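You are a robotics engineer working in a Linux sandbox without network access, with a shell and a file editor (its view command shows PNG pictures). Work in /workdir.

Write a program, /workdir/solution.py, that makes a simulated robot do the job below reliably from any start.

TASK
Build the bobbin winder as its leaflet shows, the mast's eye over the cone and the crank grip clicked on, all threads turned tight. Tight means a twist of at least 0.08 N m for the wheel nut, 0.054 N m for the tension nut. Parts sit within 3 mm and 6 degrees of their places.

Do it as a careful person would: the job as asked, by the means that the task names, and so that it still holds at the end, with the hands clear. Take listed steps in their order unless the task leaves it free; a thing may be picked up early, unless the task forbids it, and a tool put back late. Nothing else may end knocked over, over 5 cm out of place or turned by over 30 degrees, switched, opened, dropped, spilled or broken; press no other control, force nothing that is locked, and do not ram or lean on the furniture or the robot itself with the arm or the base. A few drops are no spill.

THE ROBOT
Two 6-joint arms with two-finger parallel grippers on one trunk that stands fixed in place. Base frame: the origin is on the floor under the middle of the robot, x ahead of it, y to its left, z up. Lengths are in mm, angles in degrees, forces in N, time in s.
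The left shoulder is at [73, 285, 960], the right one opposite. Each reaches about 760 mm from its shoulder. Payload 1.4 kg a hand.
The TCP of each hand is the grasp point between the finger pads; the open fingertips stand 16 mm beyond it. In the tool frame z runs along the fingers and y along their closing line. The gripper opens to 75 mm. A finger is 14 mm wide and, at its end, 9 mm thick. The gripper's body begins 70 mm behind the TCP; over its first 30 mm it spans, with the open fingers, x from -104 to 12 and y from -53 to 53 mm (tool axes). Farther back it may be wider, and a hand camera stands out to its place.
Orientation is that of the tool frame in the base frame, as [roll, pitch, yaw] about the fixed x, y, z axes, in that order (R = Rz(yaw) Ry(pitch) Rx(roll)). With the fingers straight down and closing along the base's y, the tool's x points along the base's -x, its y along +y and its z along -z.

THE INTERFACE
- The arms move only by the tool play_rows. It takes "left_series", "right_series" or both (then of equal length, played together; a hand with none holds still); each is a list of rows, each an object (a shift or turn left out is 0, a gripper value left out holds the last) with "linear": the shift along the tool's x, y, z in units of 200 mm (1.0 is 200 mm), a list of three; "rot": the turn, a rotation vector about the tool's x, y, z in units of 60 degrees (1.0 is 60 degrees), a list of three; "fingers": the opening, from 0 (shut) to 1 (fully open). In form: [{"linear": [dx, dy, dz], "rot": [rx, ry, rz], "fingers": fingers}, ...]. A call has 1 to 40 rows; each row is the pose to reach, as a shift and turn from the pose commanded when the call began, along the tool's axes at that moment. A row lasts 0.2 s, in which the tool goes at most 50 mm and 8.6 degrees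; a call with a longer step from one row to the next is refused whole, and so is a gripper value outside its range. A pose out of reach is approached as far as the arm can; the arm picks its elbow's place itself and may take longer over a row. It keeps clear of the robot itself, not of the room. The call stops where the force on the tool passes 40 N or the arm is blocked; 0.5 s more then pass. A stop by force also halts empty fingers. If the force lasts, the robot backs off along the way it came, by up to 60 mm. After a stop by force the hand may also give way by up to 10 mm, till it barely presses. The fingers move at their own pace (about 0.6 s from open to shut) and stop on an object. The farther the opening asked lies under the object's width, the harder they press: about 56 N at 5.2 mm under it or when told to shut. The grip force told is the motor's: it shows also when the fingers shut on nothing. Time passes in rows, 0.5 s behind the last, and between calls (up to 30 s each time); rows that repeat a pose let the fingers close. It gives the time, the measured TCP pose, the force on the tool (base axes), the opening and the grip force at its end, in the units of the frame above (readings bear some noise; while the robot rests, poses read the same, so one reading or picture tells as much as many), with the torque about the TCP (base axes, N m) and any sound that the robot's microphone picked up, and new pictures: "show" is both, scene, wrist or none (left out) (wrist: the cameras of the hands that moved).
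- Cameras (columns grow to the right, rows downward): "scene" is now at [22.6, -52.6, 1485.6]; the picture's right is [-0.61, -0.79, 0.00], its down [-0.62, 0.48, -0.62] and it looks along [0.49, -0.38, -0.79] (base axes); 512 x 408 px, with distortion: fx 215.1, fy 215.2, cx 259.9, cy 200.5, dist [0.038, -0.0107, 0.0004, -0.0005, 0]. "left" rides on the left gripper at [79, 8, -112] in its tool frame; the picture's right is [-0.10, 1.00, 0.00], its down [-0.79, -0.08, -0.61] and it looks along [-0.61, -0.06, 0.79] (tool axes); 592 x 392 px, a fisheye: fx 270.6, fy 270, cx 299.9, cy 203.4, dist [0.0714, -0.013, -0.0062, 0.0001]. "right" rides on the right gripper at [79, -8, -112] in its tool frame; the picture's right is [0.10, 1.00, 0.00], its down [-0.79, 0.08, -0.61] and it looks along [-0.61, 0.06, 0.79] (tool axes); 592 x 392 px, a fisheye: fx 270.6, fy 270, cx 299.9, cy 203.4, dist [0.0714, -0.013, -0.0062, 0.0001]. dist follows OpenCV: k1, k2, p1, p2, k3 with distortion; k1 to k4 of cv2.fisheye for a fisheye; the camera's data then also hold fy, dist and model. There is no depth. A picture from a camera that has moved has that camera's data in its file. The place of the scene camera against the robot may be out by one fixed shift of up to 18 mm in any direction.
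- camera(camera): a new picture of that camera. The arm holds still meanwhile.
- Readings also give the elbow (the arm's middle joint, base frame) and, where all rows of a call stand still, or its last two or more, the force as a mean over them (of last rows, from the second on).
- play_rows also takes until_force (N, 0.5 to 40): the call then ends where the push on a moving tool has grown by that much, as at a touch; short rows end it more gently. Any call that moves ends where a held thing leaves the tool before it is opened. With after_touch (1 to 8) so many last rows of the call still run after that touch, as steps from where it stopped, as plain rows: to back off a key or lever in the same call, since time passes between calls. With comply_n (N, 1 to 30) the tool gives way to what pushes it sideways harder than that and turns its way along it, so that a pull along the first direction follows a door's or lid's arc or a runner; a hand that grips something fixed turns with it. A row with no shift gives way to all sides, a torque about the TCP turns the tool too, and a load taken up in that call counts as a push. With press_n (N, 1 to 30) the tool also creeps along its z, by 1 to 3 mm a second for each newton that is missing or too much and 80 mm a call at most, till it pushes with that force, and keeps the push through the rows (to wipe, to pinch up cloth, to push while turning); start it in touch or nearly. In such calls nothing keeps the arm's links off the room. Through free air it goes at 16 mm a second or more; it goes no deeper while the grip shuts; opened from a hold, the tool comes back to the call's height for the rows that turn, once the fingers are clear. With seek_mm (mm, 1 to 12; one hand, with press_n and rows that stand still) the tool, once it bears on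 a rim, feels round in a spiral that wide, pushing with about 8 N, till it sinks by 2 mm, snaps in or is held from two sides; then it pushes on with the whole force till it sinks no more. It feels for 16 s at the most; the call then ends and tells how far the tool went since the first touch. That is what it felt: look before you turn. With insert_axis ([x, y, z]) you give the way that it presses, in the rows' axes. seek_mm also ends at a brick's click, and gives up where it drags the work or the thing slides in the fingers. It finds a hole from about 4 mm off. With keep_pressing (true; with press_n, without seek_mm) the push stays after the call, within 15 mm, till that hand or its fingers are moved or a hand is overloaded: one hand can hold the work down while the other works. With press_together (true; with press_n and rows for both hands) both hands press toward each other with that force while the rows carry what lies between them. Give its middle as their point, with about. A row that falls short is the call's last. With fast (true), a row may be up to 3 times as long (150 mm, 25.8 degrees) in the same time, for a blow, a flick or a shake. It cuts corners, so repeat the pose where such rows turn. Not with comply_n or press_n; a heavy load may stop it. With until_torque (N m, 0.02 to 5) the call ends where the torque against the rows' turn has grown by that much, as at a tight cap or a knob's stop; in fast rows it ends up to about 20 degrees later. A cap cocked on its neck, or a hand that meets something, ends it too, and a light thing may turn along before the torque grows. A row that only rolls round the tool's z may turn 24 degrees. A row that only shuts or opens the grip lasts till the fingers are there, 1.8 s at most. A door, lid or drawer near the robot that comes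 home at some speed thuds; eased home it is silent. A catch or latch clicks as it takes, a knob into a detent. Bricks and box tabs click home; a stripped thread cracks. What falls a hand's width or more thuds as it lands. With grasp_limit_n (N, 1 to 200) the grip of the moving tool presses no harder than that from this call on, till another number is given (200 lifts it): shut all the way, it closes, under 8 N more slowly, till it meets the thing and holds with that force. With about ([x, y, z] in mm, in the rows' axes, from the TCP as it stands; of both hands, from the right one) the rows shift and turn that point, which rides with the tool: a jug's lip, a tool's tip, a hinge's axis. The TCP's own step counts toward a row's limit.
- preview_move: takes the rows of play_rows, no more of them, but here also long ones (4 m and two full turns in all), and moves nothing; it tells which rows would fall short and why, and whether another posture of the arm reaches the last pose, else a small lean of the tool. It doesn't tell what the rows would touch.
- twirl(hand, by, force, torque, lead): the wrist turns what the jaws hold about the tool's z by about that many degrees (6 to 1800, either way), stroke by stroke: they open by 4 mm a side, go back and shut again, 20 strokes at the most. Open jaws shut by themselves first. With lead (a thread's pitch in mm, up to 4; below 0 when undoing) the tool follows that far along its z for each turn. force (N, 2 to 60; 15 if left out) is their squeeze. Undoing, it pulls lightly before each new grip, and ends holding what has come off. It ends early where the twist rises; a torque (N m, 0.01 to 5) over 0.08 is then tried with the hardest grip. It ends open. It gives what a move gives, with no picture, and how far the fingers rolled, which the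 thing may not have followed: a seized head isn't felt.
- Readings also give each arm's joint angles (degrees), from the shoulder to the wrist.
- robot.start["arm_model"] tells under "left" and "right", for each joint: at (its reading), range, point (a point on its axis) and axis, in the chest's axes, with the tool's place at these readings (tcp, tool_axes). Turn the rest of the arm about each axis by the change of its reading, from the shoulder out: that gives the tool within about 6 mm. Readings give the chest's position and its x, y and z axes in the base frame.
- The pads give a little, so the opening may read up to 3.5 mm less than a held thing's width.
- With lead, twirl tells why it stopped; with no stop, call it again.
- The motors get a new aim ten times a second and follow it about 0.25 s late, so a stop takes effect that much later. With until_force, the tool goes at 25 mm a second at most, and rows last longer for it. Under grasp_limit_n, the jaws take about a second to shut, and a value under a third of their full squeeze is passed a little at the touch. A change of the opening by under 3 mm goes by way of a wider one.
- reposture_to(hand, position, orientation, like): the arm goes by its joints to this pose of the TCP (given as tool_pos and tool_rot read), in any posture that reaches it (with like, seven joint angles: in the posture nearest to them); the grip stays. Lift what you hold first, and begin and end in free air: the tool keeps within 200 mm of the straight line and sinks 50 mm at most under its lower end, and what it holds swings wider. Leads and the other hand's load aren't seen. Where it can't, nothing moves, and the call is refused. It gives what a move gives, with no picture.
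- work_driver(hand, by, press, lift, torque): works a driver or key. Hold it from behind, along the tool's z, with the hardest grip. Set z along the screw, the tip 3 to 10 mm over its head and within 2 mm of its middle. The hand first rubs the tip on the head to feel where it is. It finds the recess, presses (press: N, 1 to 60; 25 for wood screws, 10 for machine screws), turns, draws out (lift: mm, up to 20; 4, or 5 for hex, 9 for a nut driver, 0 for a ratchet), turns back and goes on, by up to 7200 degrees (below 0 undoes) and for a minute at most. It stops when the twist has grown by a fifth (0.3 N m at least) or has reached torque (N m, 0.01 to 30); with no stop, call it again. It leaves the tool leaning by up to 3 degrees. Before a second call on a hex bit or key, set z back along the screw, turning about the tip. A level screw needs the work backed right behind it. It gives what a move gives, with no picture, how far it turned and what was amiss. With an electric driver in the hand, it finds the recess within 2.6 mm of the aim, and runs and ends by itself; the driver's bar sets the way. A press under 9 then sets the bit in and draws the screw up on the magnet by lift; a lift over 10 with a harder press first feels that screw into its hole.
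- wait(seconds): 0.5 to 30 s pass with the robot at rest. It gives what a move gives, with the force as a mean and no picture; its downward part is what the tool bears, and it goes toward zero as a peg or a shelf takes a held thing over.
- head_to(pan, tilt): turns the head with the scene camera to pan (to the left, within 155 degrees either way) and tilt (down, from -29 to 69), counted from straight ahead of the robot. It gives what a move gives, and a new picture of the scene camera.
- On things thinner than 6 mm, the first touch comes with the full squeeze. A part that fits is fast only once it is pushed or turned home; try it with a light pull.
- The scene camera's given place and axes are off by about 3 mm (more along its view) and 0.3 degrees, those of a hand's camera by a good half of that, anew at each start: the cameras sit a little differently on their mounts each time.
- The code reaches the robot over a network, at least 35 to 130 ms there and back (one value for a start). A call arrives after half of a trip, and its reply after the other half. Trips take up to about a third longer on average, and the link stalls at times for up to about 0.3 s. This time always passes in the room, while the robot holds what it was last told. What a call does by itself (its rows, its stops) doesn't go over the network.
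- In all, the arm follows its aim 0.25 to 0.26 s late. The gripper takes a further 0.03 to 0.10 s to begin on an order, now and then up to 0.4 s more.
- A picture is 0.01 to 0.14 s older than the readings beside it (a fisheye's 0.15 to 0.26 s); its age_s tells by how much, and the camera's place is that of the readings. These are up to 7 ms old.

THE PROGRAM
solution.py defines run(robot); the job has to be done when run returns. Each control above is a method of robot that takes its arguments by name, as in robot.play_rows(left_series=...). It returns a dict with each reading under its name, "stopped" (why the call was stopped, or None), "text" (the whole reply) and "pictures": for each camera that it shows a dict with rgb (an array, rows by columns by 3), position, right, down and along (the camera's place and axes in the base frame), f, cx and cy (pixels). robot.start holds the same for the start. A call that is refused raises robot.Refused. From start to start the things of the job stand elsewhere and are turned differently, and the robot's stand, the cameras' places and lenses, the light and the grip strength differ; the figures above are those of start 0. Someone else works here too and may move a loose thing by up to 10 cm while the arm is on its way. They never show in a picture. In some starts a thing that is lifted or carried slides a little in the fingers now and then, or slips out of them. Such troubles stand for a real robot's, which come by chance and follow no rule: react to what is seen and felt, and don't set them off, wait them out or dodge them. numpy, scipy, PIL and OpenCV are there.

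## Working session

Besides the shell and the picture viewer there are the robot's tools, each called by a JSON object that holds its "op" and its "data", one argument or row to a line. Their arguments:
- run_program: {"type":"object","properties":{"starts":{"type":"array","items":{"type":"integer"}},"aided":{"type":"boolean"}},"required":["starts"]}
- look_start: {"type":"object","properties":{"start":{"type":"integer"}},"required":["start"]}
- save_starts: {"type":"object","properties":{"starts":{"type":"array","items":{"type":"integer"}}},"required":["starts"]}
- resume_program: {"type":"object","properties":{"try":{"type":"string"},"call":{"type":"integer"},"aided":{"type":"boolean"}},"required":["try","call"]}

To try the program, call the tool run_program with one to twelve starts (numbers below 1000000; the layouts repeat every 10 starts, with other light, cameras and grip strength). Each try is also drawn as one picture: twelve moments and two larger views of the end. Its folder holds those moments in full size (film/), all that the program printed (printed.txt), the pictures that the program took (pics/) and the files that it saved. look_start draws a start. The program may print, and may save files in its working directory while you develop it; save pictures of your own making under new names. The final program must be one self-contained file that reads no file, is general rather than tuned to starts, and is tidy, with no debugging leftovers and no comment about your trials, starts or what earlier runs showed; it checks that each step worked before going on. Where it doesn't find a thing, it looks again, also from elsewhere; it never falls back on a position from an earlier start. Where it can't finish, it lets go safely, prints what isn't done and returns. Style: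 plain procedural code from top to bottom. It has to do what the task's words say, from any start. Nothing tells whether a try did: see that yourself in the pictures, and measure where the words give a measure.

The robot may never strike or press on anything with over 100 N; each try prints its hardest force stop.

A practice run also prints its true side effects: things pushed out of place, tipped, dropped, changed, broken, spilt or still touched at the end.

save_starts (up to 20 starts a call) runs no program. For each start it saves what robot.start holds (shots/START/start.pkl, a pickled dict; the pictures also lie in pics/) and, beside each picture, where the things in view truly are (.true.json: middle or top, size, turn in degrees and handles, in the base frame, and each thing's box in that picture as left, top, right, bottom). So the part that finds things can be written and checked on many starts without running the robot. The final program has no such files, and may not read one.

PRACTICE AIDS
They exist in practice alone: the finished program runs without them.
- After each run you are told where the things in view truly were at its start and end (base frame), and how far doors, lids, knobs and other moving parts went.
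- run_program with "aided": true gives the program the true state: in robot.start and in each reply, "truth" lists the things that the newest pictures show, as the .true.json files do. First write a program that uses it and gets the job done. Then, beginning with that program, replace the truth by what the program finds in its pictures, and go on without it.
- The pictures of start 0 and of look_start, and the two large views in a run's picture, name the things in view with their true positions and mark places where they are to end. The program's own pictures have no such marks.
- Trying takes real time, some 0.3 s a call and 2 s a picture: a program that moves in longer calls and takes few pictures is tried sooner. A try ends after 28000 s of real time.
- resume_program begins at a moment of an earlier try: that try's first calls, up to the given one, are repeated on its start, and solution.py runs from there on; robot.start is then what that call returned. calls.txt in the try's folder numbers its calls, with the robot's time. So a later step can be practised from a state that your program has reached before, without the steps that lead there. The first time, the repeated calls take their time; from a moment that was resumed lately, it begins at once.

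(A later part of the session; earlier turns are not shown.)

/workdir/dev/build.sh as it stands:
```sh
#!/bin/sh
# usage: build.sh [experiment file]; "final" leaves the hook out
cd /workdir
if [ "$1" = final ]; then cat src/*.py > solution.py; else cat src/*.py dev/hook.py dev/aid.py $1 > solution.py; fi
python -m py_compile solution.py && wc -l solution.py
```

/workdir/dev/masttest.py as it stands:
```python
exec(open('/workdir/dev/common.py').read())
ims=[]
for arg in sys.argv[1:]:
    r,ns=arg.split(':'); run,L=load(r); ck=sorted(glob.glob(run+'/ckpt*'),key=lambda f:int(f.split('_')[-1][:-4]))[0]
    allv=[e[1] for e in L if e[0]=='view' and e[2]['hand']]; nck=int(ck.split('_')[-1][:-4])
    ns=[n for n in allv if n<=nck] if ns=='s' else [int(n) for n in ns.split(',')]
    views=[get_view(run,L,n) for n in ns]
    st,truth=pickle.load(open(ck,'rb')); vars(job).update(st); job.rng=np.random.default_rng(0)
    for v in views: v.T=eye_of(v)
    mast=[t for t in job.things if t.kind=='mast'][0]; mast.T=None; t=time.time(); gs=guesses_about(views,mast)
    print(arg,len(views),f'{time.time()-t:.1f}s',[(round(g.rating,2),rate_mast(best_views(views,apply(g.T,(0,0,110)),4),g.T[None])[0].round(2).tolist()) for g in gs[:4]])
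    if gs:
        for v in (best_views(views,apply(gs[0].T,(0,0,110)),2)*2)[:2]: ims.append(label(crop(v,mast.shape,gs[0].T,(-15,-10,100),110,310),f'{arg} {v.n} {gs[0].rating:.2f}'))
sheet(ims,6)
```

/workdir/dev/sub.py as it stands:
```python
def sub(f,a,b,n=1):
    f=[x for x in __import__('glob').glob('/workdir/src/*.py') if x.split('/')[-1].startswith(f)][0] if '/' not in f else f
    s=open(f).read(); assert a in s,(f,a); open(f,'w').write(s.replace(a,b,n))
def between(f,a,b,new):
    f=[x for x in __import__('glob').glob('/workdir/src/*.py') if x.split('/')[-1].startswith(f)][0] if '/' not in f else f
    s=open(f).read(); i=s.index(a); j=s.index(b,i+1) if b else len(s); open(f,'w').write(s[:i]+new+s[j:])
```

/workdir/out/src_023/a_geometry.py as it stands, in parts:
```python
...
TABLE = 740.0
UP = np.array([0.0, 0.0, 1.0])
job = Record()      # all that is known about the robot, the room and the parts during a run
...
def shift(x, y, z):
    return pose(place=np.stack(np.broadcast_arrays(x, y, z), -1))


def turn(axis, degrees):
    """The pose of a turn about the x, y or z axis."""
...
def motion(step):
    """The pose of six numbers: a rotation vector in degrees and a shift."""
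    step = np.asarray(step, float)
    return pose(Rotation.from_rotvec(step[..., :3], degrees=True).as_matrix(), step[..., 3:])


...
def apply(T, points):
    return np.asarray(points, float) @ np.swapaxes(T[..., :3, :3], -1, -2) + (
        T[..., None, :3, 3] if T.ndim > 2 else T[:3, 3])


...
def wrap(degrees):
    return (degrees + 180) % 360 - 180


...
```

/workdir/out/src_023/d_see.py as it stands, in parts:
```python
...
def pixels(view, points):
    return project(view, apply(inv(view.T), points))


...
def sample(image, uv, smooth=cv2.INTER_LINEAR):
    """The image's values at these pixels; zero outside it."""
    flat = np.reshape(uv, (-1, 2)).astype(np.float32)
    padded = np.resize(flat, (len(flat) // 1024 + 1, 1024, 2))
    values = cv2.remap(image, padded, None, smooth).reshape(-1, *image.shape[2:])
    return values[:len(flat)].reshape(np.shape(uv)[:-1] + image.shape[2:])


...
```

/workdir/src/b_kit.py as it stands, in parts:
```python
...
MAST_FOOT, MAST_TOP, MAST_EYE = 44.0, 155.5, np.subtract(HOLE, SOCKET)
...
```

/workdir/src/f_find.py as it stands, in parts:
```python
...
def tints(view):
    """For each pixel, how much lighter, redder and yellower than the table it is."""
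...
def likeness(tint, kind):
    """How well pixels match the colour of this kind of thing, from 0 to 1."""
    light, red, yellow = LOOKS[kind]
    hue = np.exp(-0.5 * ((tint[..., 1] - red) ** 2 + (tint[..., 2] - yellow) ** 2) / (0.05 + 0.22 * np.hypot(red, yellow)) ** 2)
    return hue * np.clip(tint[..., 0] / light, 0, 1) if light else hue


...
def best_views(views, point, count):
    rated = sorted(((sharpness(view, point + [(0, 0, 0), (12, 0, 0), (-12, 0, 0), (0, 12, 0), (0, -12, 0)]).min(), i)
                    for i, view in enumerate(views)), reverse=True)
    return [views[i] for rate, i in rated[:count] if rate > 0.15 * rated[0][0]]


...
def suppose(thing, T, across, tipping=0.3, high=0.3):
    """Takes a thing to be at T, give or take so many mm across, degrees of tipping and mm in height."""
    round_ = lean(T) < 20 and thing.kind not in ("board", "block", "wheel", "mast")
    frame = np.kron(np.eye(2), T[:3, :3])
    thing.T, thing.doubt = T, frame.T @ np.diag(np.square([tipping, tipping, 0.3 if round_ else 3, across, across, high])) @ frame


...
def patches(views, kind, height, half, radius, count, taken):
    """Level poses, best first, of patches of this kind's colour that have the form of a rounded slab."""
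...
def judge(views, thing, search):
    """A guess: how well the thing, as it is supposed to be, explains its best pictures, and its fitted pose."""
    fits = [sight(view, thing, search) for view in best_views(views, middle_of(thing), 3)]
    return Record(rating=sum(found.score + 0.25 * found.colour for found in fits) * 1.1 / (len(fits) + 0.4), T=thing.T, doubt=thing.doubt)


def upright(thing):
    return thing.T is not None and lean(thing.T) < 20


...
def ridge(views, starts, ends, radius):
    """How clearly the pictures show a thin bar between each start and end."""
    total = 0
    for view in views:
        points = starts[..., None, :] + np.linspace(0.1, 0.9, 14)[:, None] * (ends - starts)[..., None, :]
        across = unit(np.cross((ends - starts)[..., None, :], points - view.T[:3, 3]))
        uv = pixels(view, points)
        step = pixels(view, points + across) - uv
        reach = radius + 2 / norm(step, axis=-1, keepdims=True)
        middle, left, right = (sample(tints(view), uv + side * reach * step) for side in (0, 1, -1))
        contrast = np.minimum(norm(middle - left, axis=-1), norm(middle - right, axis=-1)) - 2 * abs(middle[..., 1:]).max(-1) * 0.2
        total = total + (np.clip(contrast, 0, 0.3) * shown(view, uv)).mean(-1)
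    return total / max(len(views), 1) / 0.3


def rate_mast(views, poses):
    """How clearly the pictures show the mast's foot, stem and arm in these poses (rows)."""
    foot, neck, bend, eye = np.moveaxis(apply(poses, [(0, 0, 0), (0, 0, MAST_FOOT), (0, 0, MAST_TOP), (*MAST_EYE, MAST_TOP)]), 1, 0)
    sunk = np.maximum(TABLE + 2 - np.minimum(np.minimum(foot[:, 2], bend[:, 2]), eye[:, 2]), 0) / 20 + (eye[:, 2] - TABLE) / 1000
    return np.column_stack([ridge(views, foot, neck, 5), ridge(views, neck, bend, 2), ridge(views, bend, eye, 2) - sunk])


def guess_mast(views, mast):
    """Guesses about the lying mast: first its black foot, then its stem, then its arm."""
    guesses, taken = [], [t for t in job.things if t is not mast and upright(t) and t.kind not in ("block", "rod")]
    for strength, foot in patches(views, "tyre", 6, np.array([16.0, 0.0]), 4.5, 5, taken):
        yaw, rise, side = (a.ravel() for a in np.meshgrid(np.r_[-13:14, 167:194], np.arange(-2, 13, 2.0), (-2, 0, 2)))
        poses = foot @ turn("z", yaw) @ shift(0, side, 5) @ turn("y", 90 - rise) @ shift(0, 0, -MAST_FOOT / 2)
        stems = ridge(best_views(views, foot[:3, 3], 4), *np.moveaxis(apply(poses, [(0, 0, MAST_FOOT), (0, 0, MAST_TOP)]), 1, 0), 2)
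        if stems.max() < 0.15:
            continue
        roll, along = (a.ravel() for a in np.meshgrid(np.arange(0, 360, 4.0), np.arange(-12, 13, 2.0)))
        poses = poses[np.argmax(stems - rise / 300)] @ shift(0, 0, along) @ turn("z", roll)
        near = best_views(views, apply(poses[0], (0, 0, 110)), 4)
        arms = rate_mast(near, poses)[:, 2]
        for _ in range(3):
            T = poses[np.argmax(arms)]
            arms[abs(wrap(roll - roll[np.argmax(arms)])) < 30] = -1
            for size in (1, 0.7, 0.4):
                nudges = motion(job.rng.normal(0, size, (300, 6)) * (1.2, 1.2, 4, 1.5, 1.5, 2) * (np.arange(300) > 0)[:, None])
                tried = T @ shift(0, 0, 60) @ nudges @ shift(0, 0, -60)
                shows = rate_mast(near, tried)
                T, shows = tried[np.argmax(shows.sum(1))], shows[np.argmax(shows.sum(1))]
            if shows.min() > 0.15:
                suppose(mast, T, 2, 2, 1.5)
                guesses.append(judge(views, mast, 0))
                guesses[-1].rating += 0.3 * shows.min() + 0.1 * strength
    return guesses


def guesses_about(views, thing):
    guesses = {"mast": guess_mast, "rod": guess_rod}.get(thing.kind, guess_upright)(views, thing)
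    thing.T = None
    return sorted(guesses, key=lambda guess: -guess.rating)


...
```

```bash
cd /workdir; python - <<'E'
exec(open('dev/sub.py').read())
sub('f',"""    total = 0
    for view in views:
        points = starts""","""    total = np.zeros(starts.shape[:-1])
    for view in views:
        points = starts""")
E
cat dev/common.py | head -60; dev/build.sh dev/exp9.py; rm -f out/a.png; time python dev/masttest.py 023_start51:55,57 023_start54:77,80 023_start54:89,92 023_start53:53,55 023_start57:49,51 023_start57:73,75 023_start51:s 023_start54:s 024_start64:s 023_start52:s 024_start60:s 024_start67:s
```

```text
import sys,glob,pickle,time,os
for f in sorted(glob.glob('/workdir/src/*.py')): exec(compile(open(f).read(),f,'exec'),globals())
np.set_printoptions(precision=2,suppress=True,linewidth=200)
def canvas(view,sc=2,g=.7):
    im=cv2.resize(view.rgb[...,::-1],None,fx=sc,fy=sc,interpolation=cv2.INTER_CUBIC); return (255*(im/255.)**g).astype(np.uint8)
def dots(im,uv,sc,col=(0,255,0),r=12):
    for p in np.reshape(uv,(-1,2)):
        if abs(p).max()<2000: cv2.circle(im,tuple(np.round(((p+.5)*sc-.5)*16).astype(int)),r,col,-1,cv2.LINE_AA,4)
def draw(im,view,shape,T,sc,col=(0,255,0),cover=(),r=12): dots(im,visible_edges(view,shape,T,cover)[1],sc,col,r)
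def sheet(ims,cols,name='/workdir/out/a.png'):
    H=max(i.shape[0] for i in ims);W=max(i.shape[1] for i in ims)
    ims=[np.pad(i,((0,H-i.shape[0]),(0,W-i.shape[1]),(0,0))) for i in ims]
    while len(ims)%cols: ims.append(ims[0]*0)
    cv2.imwrite(name,np.vstack([np.hstack(ims[i:i+cols]) for i in range(0,len(ims),cols)]))
def label(im,t,at=(3,14),col=(0,255,255)):
    im=np.ascontiguousarray(im); cv2.putText(im,str(t),tuple(map(int,at)),0,.45,col,1,cv2.LINE_AA); return im
def load(run):
    run=sorted(glob.glob(f'/workdir/runs/{run}*'))[-1]; out=[]
    with open(run+'/calls.pkl','rb') as f:
        while True:
            try: out.append(pickle.load(f))
            except Exception: break
    return run,out
def get_view(run,L,n,hand=None):
    v=[e for e in L if e[0]=='view' and e[1]==n and (hand is None or e[2]['hand']==hand)][-1]; d=v[2]; cam=d['hand'] or 'scene'
    ns=[e[1] for e in L if e[0]=='call' and cam in e[4]['pictures']]; fs=sorted(glob.glob(f'{run}/pics/*_{cam}.png'),key=lambda f:int(os.path.basename(f).split('_')[0]))
    pic=dict([e for e in L if e[0]=='call' and e[1]==n][0][4]['pictures'][cam]); pic['rgb']=cv2.imread(fs[ns.index(n)-len(ns)])[...,::-1].copy()
    job.arms={h:Record(fault=f if len(f)==14 else np.r_[f+np.r_[0,-1.7,1.5,-1.4,np.zeros(8)],0,0],mount=m,q=d.get('q'),play=d.get('play'),width=d.get('width'),holds=None) for h,(f,m) in v[3].items()}
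    view=view_of(pic,d['hand']); view.n=n; return view
def reading(r,h): return pose(Rotation.from_euler('xyz',r[h+'_tool_rot'],degrees=True).as_matrix(),r[h+'_tool_pos'])
def crop(v,shape,T,p,half=13,size=220,raw=False,cover=(),more=()):
    c=pixels(v,apply(T,p)); d=norm(apply(T,p)-v.T[:3,3]); hp=half*270/d; sc=size/2/hp
    M=np.array([[sc,0,size/2-sc*c[0]],[0,sc,size/2-sc*c[1]]]); im=cv2.warpAffine(v.rgb[...,::-1],M,(size,size),flags=cv2.INTER_CUBIC).astype(float)
    lo,hi=np.percentile(im,[1,98]); im=(255*np.clip((im-lo*.6)/(hi-lo*.6+1),0,1)**.8).astype(np.uint8)
    if not raw:
        for (sh,TT,cv),col in zip([(shape,T,cover)]+list(more),[(0,0,255),(0,255,0),(255,255,0),(255,0,255)]*9):
            for u in visible_edges(v,sh,TT,cv)[1]:
                if abs(M@np.r_[u,1]).max()<2000: cv2.circle(im,tuple(np.round((M@np.r_[u,1])*16).astype(int)),13,col,-1,cv2.LINE_AA,4)
    return im[::-1,::-1].copy()
def dimfit(make,P,free,items,spread,iters=4,prior=1.5):
    """items: records with view,T,cover. Gauss-Newton on the shape's numbers with poses free."""
    from scipy.spatial import cKDTree
    P=dict(P); P0=dict(P)
    for it in range(iters):
        H=np.eye(len(free))/prior**2; g=np.array([(P0[k]-P[k])/prior**2 for k in free]); sc=[]
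        for m in items:
            v=m.view; T0=getattr(m,'T0',m.T); f=fit_edges(v,lambda at:visible_edges(v,make(P),at,m.cover),m.T,spread,(3,2,2),T0); m.T=f.T; m.score=f.score; sc.append(f.score)
            E,uv,nn=visible_edges(v,make(P),m.T,m.cover)
            if len(E)<10: continue
            reach=3 if it<iters-2 else 2
            off,con=nearest_edges(v.rgb.astype(np.float32),uv,nn,reach); w=np.clip(con/.06,0,1)**2/(1+(off/(.3*reach+.2))**2)**2*E[:,9]
            moved=project(v,apply(inv(v.T)@m.T,E[:,:3]+.05*np.eye(3)[:,None])); sl=np.sum((moved-uv)*nn,-1).T/.05
            Jp=np.column_stack([np.radians(np.cross(E[:,:3],sl)),sl]); Jd=[]
            for k in free:
                E2=outline(v,make({**P,k:P[k]+.05}),m.T); d,i=cKDTree(np.c_[E2[:,:3],E2[:,6:9]*2]).query(np.c_[E[:,:3],E[:,6:9]*2]); dd=E2[i,:3]-E[:,:3]; dd-=np.sum(dd*E[:,3:6],1,keepdims=True)*E[:,3:6]
                Jd.append(np.where(norm(dd,axis=1)<.08,np.sum(dd*sl,1)/.05,0))
            Jd=np.array(Jd).T; A=Jp.T@(Jp*w[:,None])+np.diag(1/np.square(spread)); B=Jp.T@(Jd*w[:,None])
            H+=Jd.T@(Jd*w[:,None])-B.T@np.linalg.solve(A,B); g+=Jd.T@(w*off)-B.T@np.linalg.solve(A,Jp.T@(w*off)-step_of(inv(T0)@m.T)/np.square(spread))
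        st=np.linalg.solve(H,g)
        for k,s in zip(free,st): P[k]+=float(np.clip(1.3*s,-1,1))
2133 solution.py
023_start51:55,57 2 1.2s [(np.float64(0.79), [0.62, 0.19, 0.64]), (np.float64(0.7), [0.99, 0.57, 0.66]), (np.float64(0.6), [1.0, 0.7, 0.35]), (np.float64(0.6), [0.98, 0.76, 0.3])]
023_start54:77,80 2 2.4s [(np.float64(1.04), [0.73, 0.85, 0.6]), (np.float64(0.86), [1.0, 0.88, 0.76]), (np.float64(0.86), [0.76, 1.0, 0.51]), (np.float64(0.84), [1.0, 0.78, 0.82])]
023_start54:89,92 2 2.2s [(np.float64(0.93), [0.71, 0.7, 0.47]), (np.float64(0.88), [0.7, 1.0, 0.5]), (np.float64(0.87), [0.99, 0.81, 0.78]), (np.float64(0.85), [1.0, 0.86, 0.75])]
023_start53:53,55 2 2.1s [(np.float64(0.87), [0.56, 0.94, 0.52]), (np.float64(0.87), [0.46, 1.0, 0.81]), (np.float64(0.71), [0.56, 0.94, 0.24]), (np.float64(0.63), [0.85, 0.52, 0.61])]
023_start57:49,51 2 1.8s [(np.float64(1.01), [0.98, 0.98, 0.59]), (np.float64(0.87), [0.93, 0.97, 0.33]), (np.float64(0.84), [0.99, 0.64, 0.89]), (np.float64(0.8), [0.55, 0.87, 0.33])]
023_start57:73,75 2 1.6s [(np.float64(0.95), [1.0, 0.94, 0.85]), (np.float64(0.88), [0.96, 0.97, 0.56]), (np.float64(0.81), [0.99, 0.57, 0.97]), (np.float64(0.7), [0.83, 0.63, 0.4])]
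023_start51:s 21 3.4s [(np.float64(1.09), [0.93, 0.85, 0.43]), (np.float64(0.93), [1.0, 0.92, 0.4]), (np.float64(0.76), [0.89, 0.84, 0.04]), (np.float64(0.73), [0.81, 0.69, 0.4])]
023_start54:s 19 3.8s [(np.float64(1.05), [0.45, 0.98, 0.32]), (np.float64(0.89), [0.58, 0.9, 0.2]), (np.float64(0.81), [0.61, 0.93, 0.32]), (np.float64(0.71), [0.97, 0.88, 0.39])]
024_start64:s 21 4.1s [(np.float64(0.91), [0.77, 0.82, 0.29]), (np.float64(0.81), [0.64, 0.98, 0.37]), (np.float64(0.76), [0.86, 0.82, 0.22]), (np.float64(0.72), [0.79, 0.85, 0.18])]
023_start52:s 21 4.5s [(np.float64(1.13), [0.75, 0.88, 0.71]), (np.float64(0.96), [0.75, 0.88, 0.32]), (np.float64(0.81), [0.72, 0.86, 0.29]), (np.float64(0.68), [0.57, 0.44, 0.12])]
024_start60:s 21 3.8s [(np.float64(1.08), [0.55, 0.52, 0.46]), (np.float64(0.72), [0.38, 0.45, 0.26]), (np.float64(0.65), [0.4, 0.73, 0.25]), (np.float64(0.58), [0.61, 0.31, 0.26])]
024_start67:s 19 3.2s [(np.float64(1.11), [0.68, 0.71, 0.77]), (np.float64(0.87), [0.63, 0.67, 0.29]), (np.float64(0.86), [0.68, 0.7, 0.46]), (np.float64(0.76), [0.56, 0.25, 0.26])]
real	0m39.753s
user	0m38.774s
sys	0m1.245s
```

View /workdir/out/a.png

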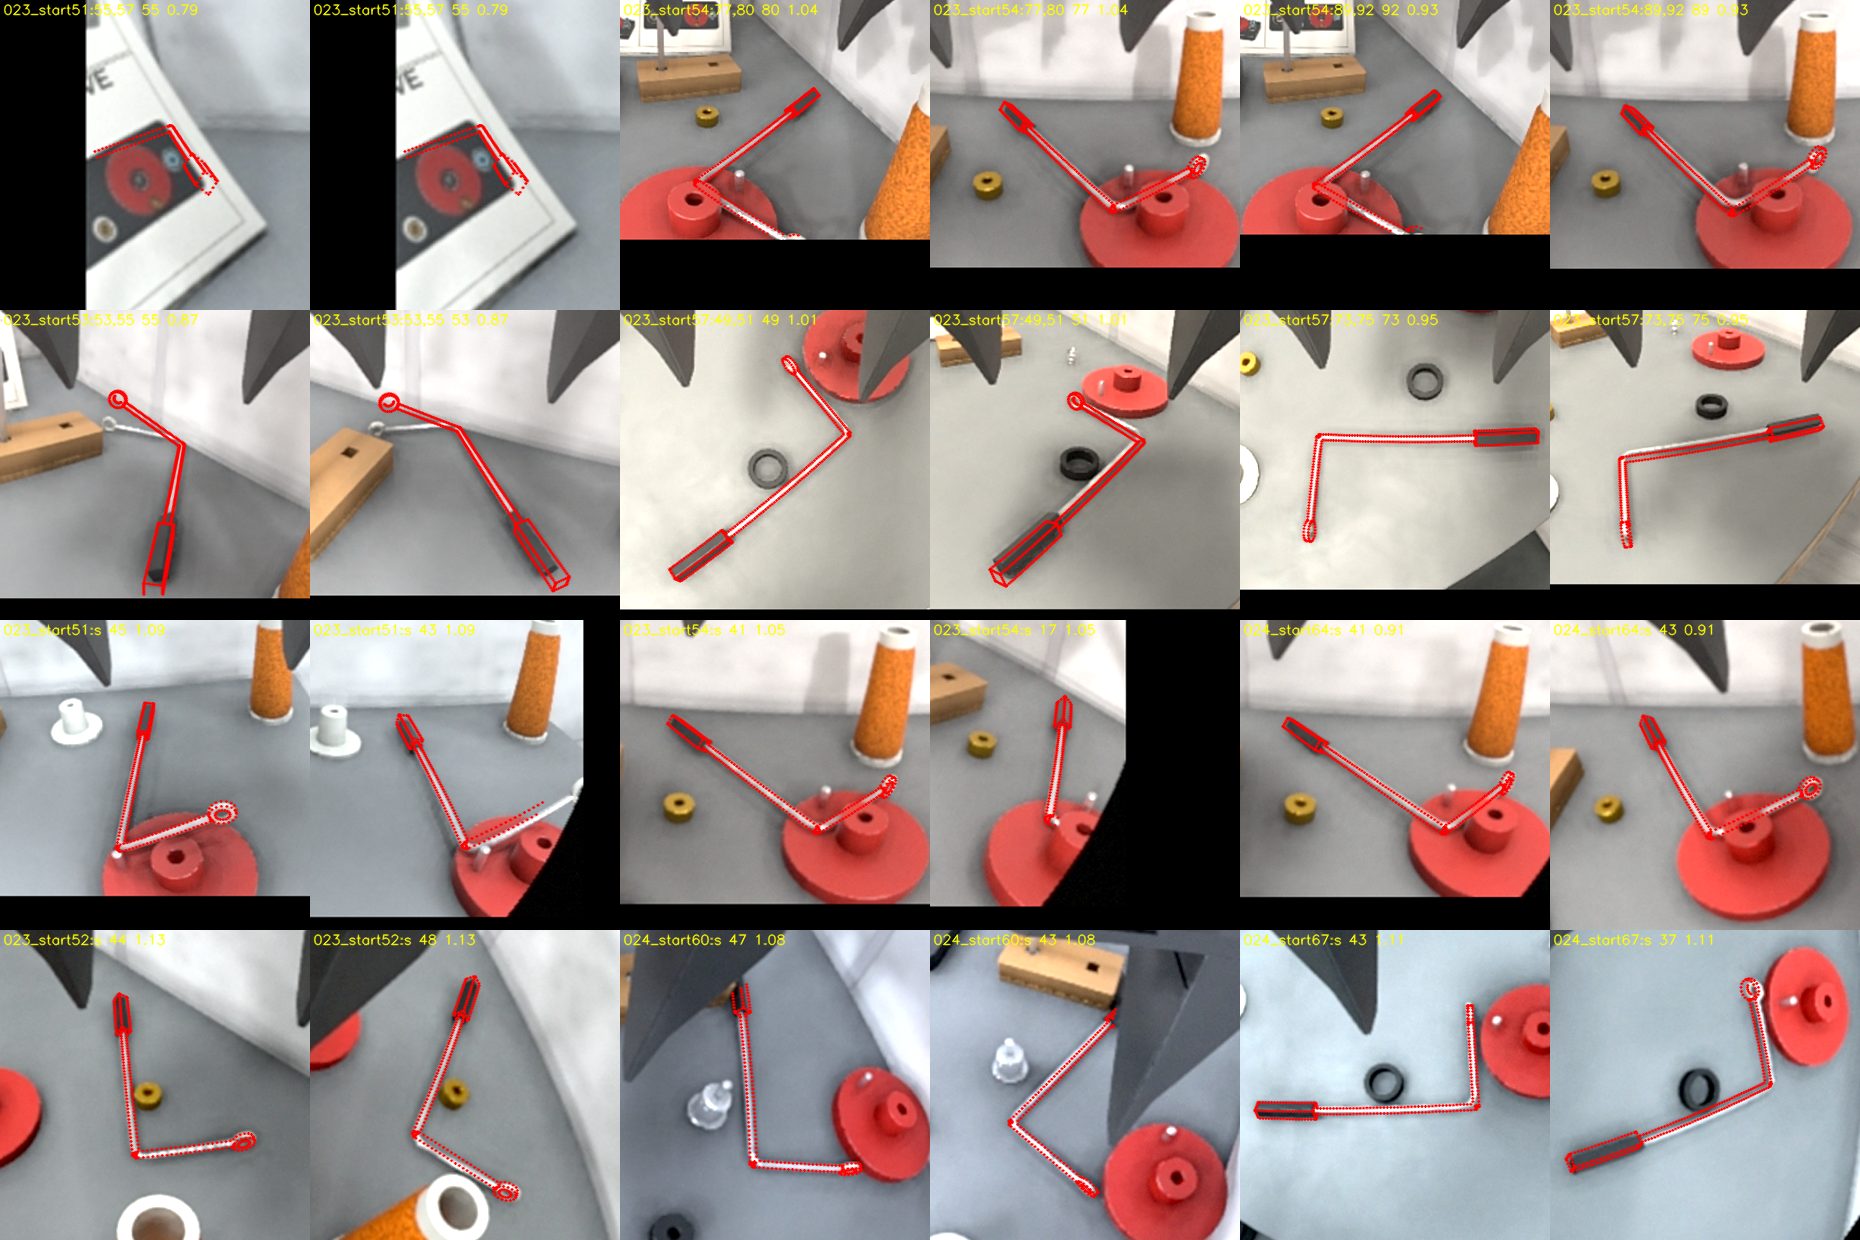

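```bash
cd /workdir; cp -r src out/src_024; python - <<'E'
exec(open('dev/sub.py').read())
between('f','def rate_mast(','def guesses_about(','''def rate_mast(views, poses):
    """How clearly the pictures show the mast's black foot, its stem and its arm in these poses (rows)."""
    foot, neck, bend, eye = np.moveaxis(apply(poses, [(0, 0, 0), (0, 0, MAST_FOOT), (0, 0, MAST_TOP), (*MAST_EYE, MAST_TOP)]), 1, 0)
    along = apply(poses, np.array([3, 8, 15, 22, 29, 36, 41, -11, -8, 52, 55])[:, None] * UP)
    black = sum(likeness(sample(tints(view), pixels(view, along)), "tyre") for view in views) / len(views)
    sunk = np.maximum(TABLE + 2 - np.minimum(np.minimum(foot[:, 2], bend[:, 2]), eye[:, 2]), 0) / 20 + (eye[:, 2] - TABLE) / 1000
    return np.column_stack([0.5 * ridge(views, foot, neck, 5) + 0.8 * (black[:, :7].mean(1) - black[:, 7:].mean(1)),
                            ridge(views, neck, bend, 2), ridge(views, bend, eye, 2) - sunk])


def polish_mast(views, mast, T):
    """A list with the guess that comes of nudging this pose of the mast, or an empty one."""
    near = best_views(views, apply(T, (0, 0, 90)), 4)
    for size in (1, 0.7, 0.4) if near else ():
        nudges = motion(job.rng.normal(0, size, (300, 6)) * (1.2, 1.2, 4, 1.5, 1.5, 2) * (np.arange(300) > 0)[:, None])
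        tried = T @ shift(0, 0, 60) @ nudges @ shift(0, 0, -60)
        shows = rate_mast(near, tried)
        T, shows = tried[np.argmax(shows.sum(1))], shows[np.argmax(shows.sum(1))]
    if not near or shows.min() < 0.15:
        return []
    suppose(mast, T, 2, 2, 1.5)
    guess = judge(views, mast, 0)
    guess.rating = 0.75 * guess.rating + 0.25 * shows.min() + 0.3 * shows.mean()
    return [guess]


def guess_mast(views, mast):
    """Guesses about the lying mast: first its black foot, then its stem, then its arm."""
    guesses, taken = [], [t for t in job.things if t is not mast and upright(t) and t.kind not in ("block", "rod")]
    for _, foot in patches(views, "tyre", 6, np.array([16.0, 0.0]), 4.5, 5, taken):
        yaw, rise, side = (a.ravel() for a in np.meshgrid(np.r_[-13:14, 167:194], np.arange(-2, 13, 2.0), (-2, 0, 2)))
        poses = foot @ turn("z", yaw) @ shift(0, side, 5) @ turn("y", 90 - rise) @ shift(0, 0, -MAST_FOOT / 2)
        stems = ridge(best_views(views, foot[:3, 3], 4), *np.moveaxis(apply(poses, [(0, 0, MAST_FOOT), (0, 0, MAST_TOP)]), 1, 0), 2)
        roll, along = (a.ravel() for a in np.meshgrid(np.arange(0, 360, 4.0), np.arange(-12, 13, 2.0)))
        poses = poses[np.argmax(stems - rise / 300)] @ shift(0, 0, along) @ turn("z", roll)
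        near = best_views(views, apply(poses[0], (0, 0, 90)), 4)
        if stems.max() > 0.15 and near:
            shows = rate_mast(near, poses).sum(1)
            for _ in range(3):
                guesses += polish_mast(views, mast, poses[np.argmax(shows)])
                shows[abs(wrap(roll - roll[np.argmax(shows)])) < 30] = -9
    return guesses


''')
E
rm -f out/a.png; time python dev/masttest.py 023_start51:55,57 023_start54:77,80 023_start54:89,92 023_start53:53,55 023_start57:49,51 023_start57:73,75 023_start51:s 023_start54:s 024_start64:s 023_start52:s 024_start60:s 024_start67:s | sed 's/np.float64//g'
```

```text
023_start51:55,57 2 1.2s [((0.72), [1.13, 0.56, 0.51]), ((0.71), [0.73, 0.53, 0.66]), ((0.64), [1.19, 0.66, 0.37]), ((0.58), [0.7, 0.66, 0.43])]
023_start54:77,80 2 2.1s [((1.04), [1.03, 1.0, 0.62]), ((0.88), [0.87, 0.77, 0.78]), ((0.86), [0.71, 0.79, 0.69]), ((0.84), [1.01, 0.93, 0.49])]
023_start54:89,92 2 2.1s [((1.01), [1.02, 1.0, 0.54]), ((0.86), [1.01, 1.0, 0.5]), ((0.85), [1.07, 0.94, 0.43]), ((0.84), [0.83, 0.81, 0.75])]
023_start53:53,55 2 1.8s [((0.99), [0.85, 1.0, 0.81]), ((0.88), [0.92, 1.0, 0.42]), ((0.6), [0.65, 0.51, 0.66]), ((0.52), [0.81, 0.51, 0.33])]
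023_start57:49,51 2 1.6s [((1.05), [1.05, 0.97, 0.74]), ((0.89), [0.99, 0.97, 0.37]), ((0.86), [0.75, 0.63, 0.84]), ((0.71), [0.95, 0.96, 0.12])]
023_start57:73,75 2 1.5s [((1.05), [0.98, 0.96, 0.9]), ((0.9), [0.85, 0.82, 0.54]), ((0.89), [0.88, 0.64, 0.97]), ((0.7), [0.89, 0.86, 0.08])]
023_start51:s 21 3.4s [((1.05), [1.06, 0.8, 0.45]), ((0.94), [1.11, 0.94, 0.45]), ((0.76), [1.06, 0.84, 0.04]), ((0.72), [0.45, 0.78, 0.37])]
023_start54:s 19 3.8s [((0.92), [0.62, 0.98, 0.31]), ((0.82), [0.64, 0.86, 0.12]), ((0.79), [0.66, 0.9, 0.28]), ((0.69), [0.54, 0.79, 0.25])]
024_start64:s 21 3.9s [((0.93), [0.9, 0.99, 0.29]), ((0.79), [0.91, 0.87, 0.34]), ((0.73), [0.96, 0.96, 0.25]), ((0.68), [0.65, 0.56, 0.32])]
023_start52:s 21 3.9s [((1.12), [1.0, 0.92, 0.66]), ((0.87), [0.99, 0.91, 0.25]), ((0.81), [0.99, 0.86, 0.2]), ((0.55), [0.5, 0.27, 0.23])]
024_start60:s 21 3.6s [((1.01), [0.59, 0.61, 0.48]), ((0.83), [0.48, 0.91, 0.14]), ((0.69), [0.61, 0.74, 0.25]), ((0.53), [0.7, 0.27, 0.24])]
024_start67:s 19 3.1s [((1.08), [0.81, 0.63, 0.66]), ((0.85), [0.82, 0.66, 0.32]), ((0.79), [0.94, 0.6, 0.27]), ((0.62), [0.41, 0.34, -0.01])]
real	0m37.677s
user	0m36.687s
sys	0m1.228s
```

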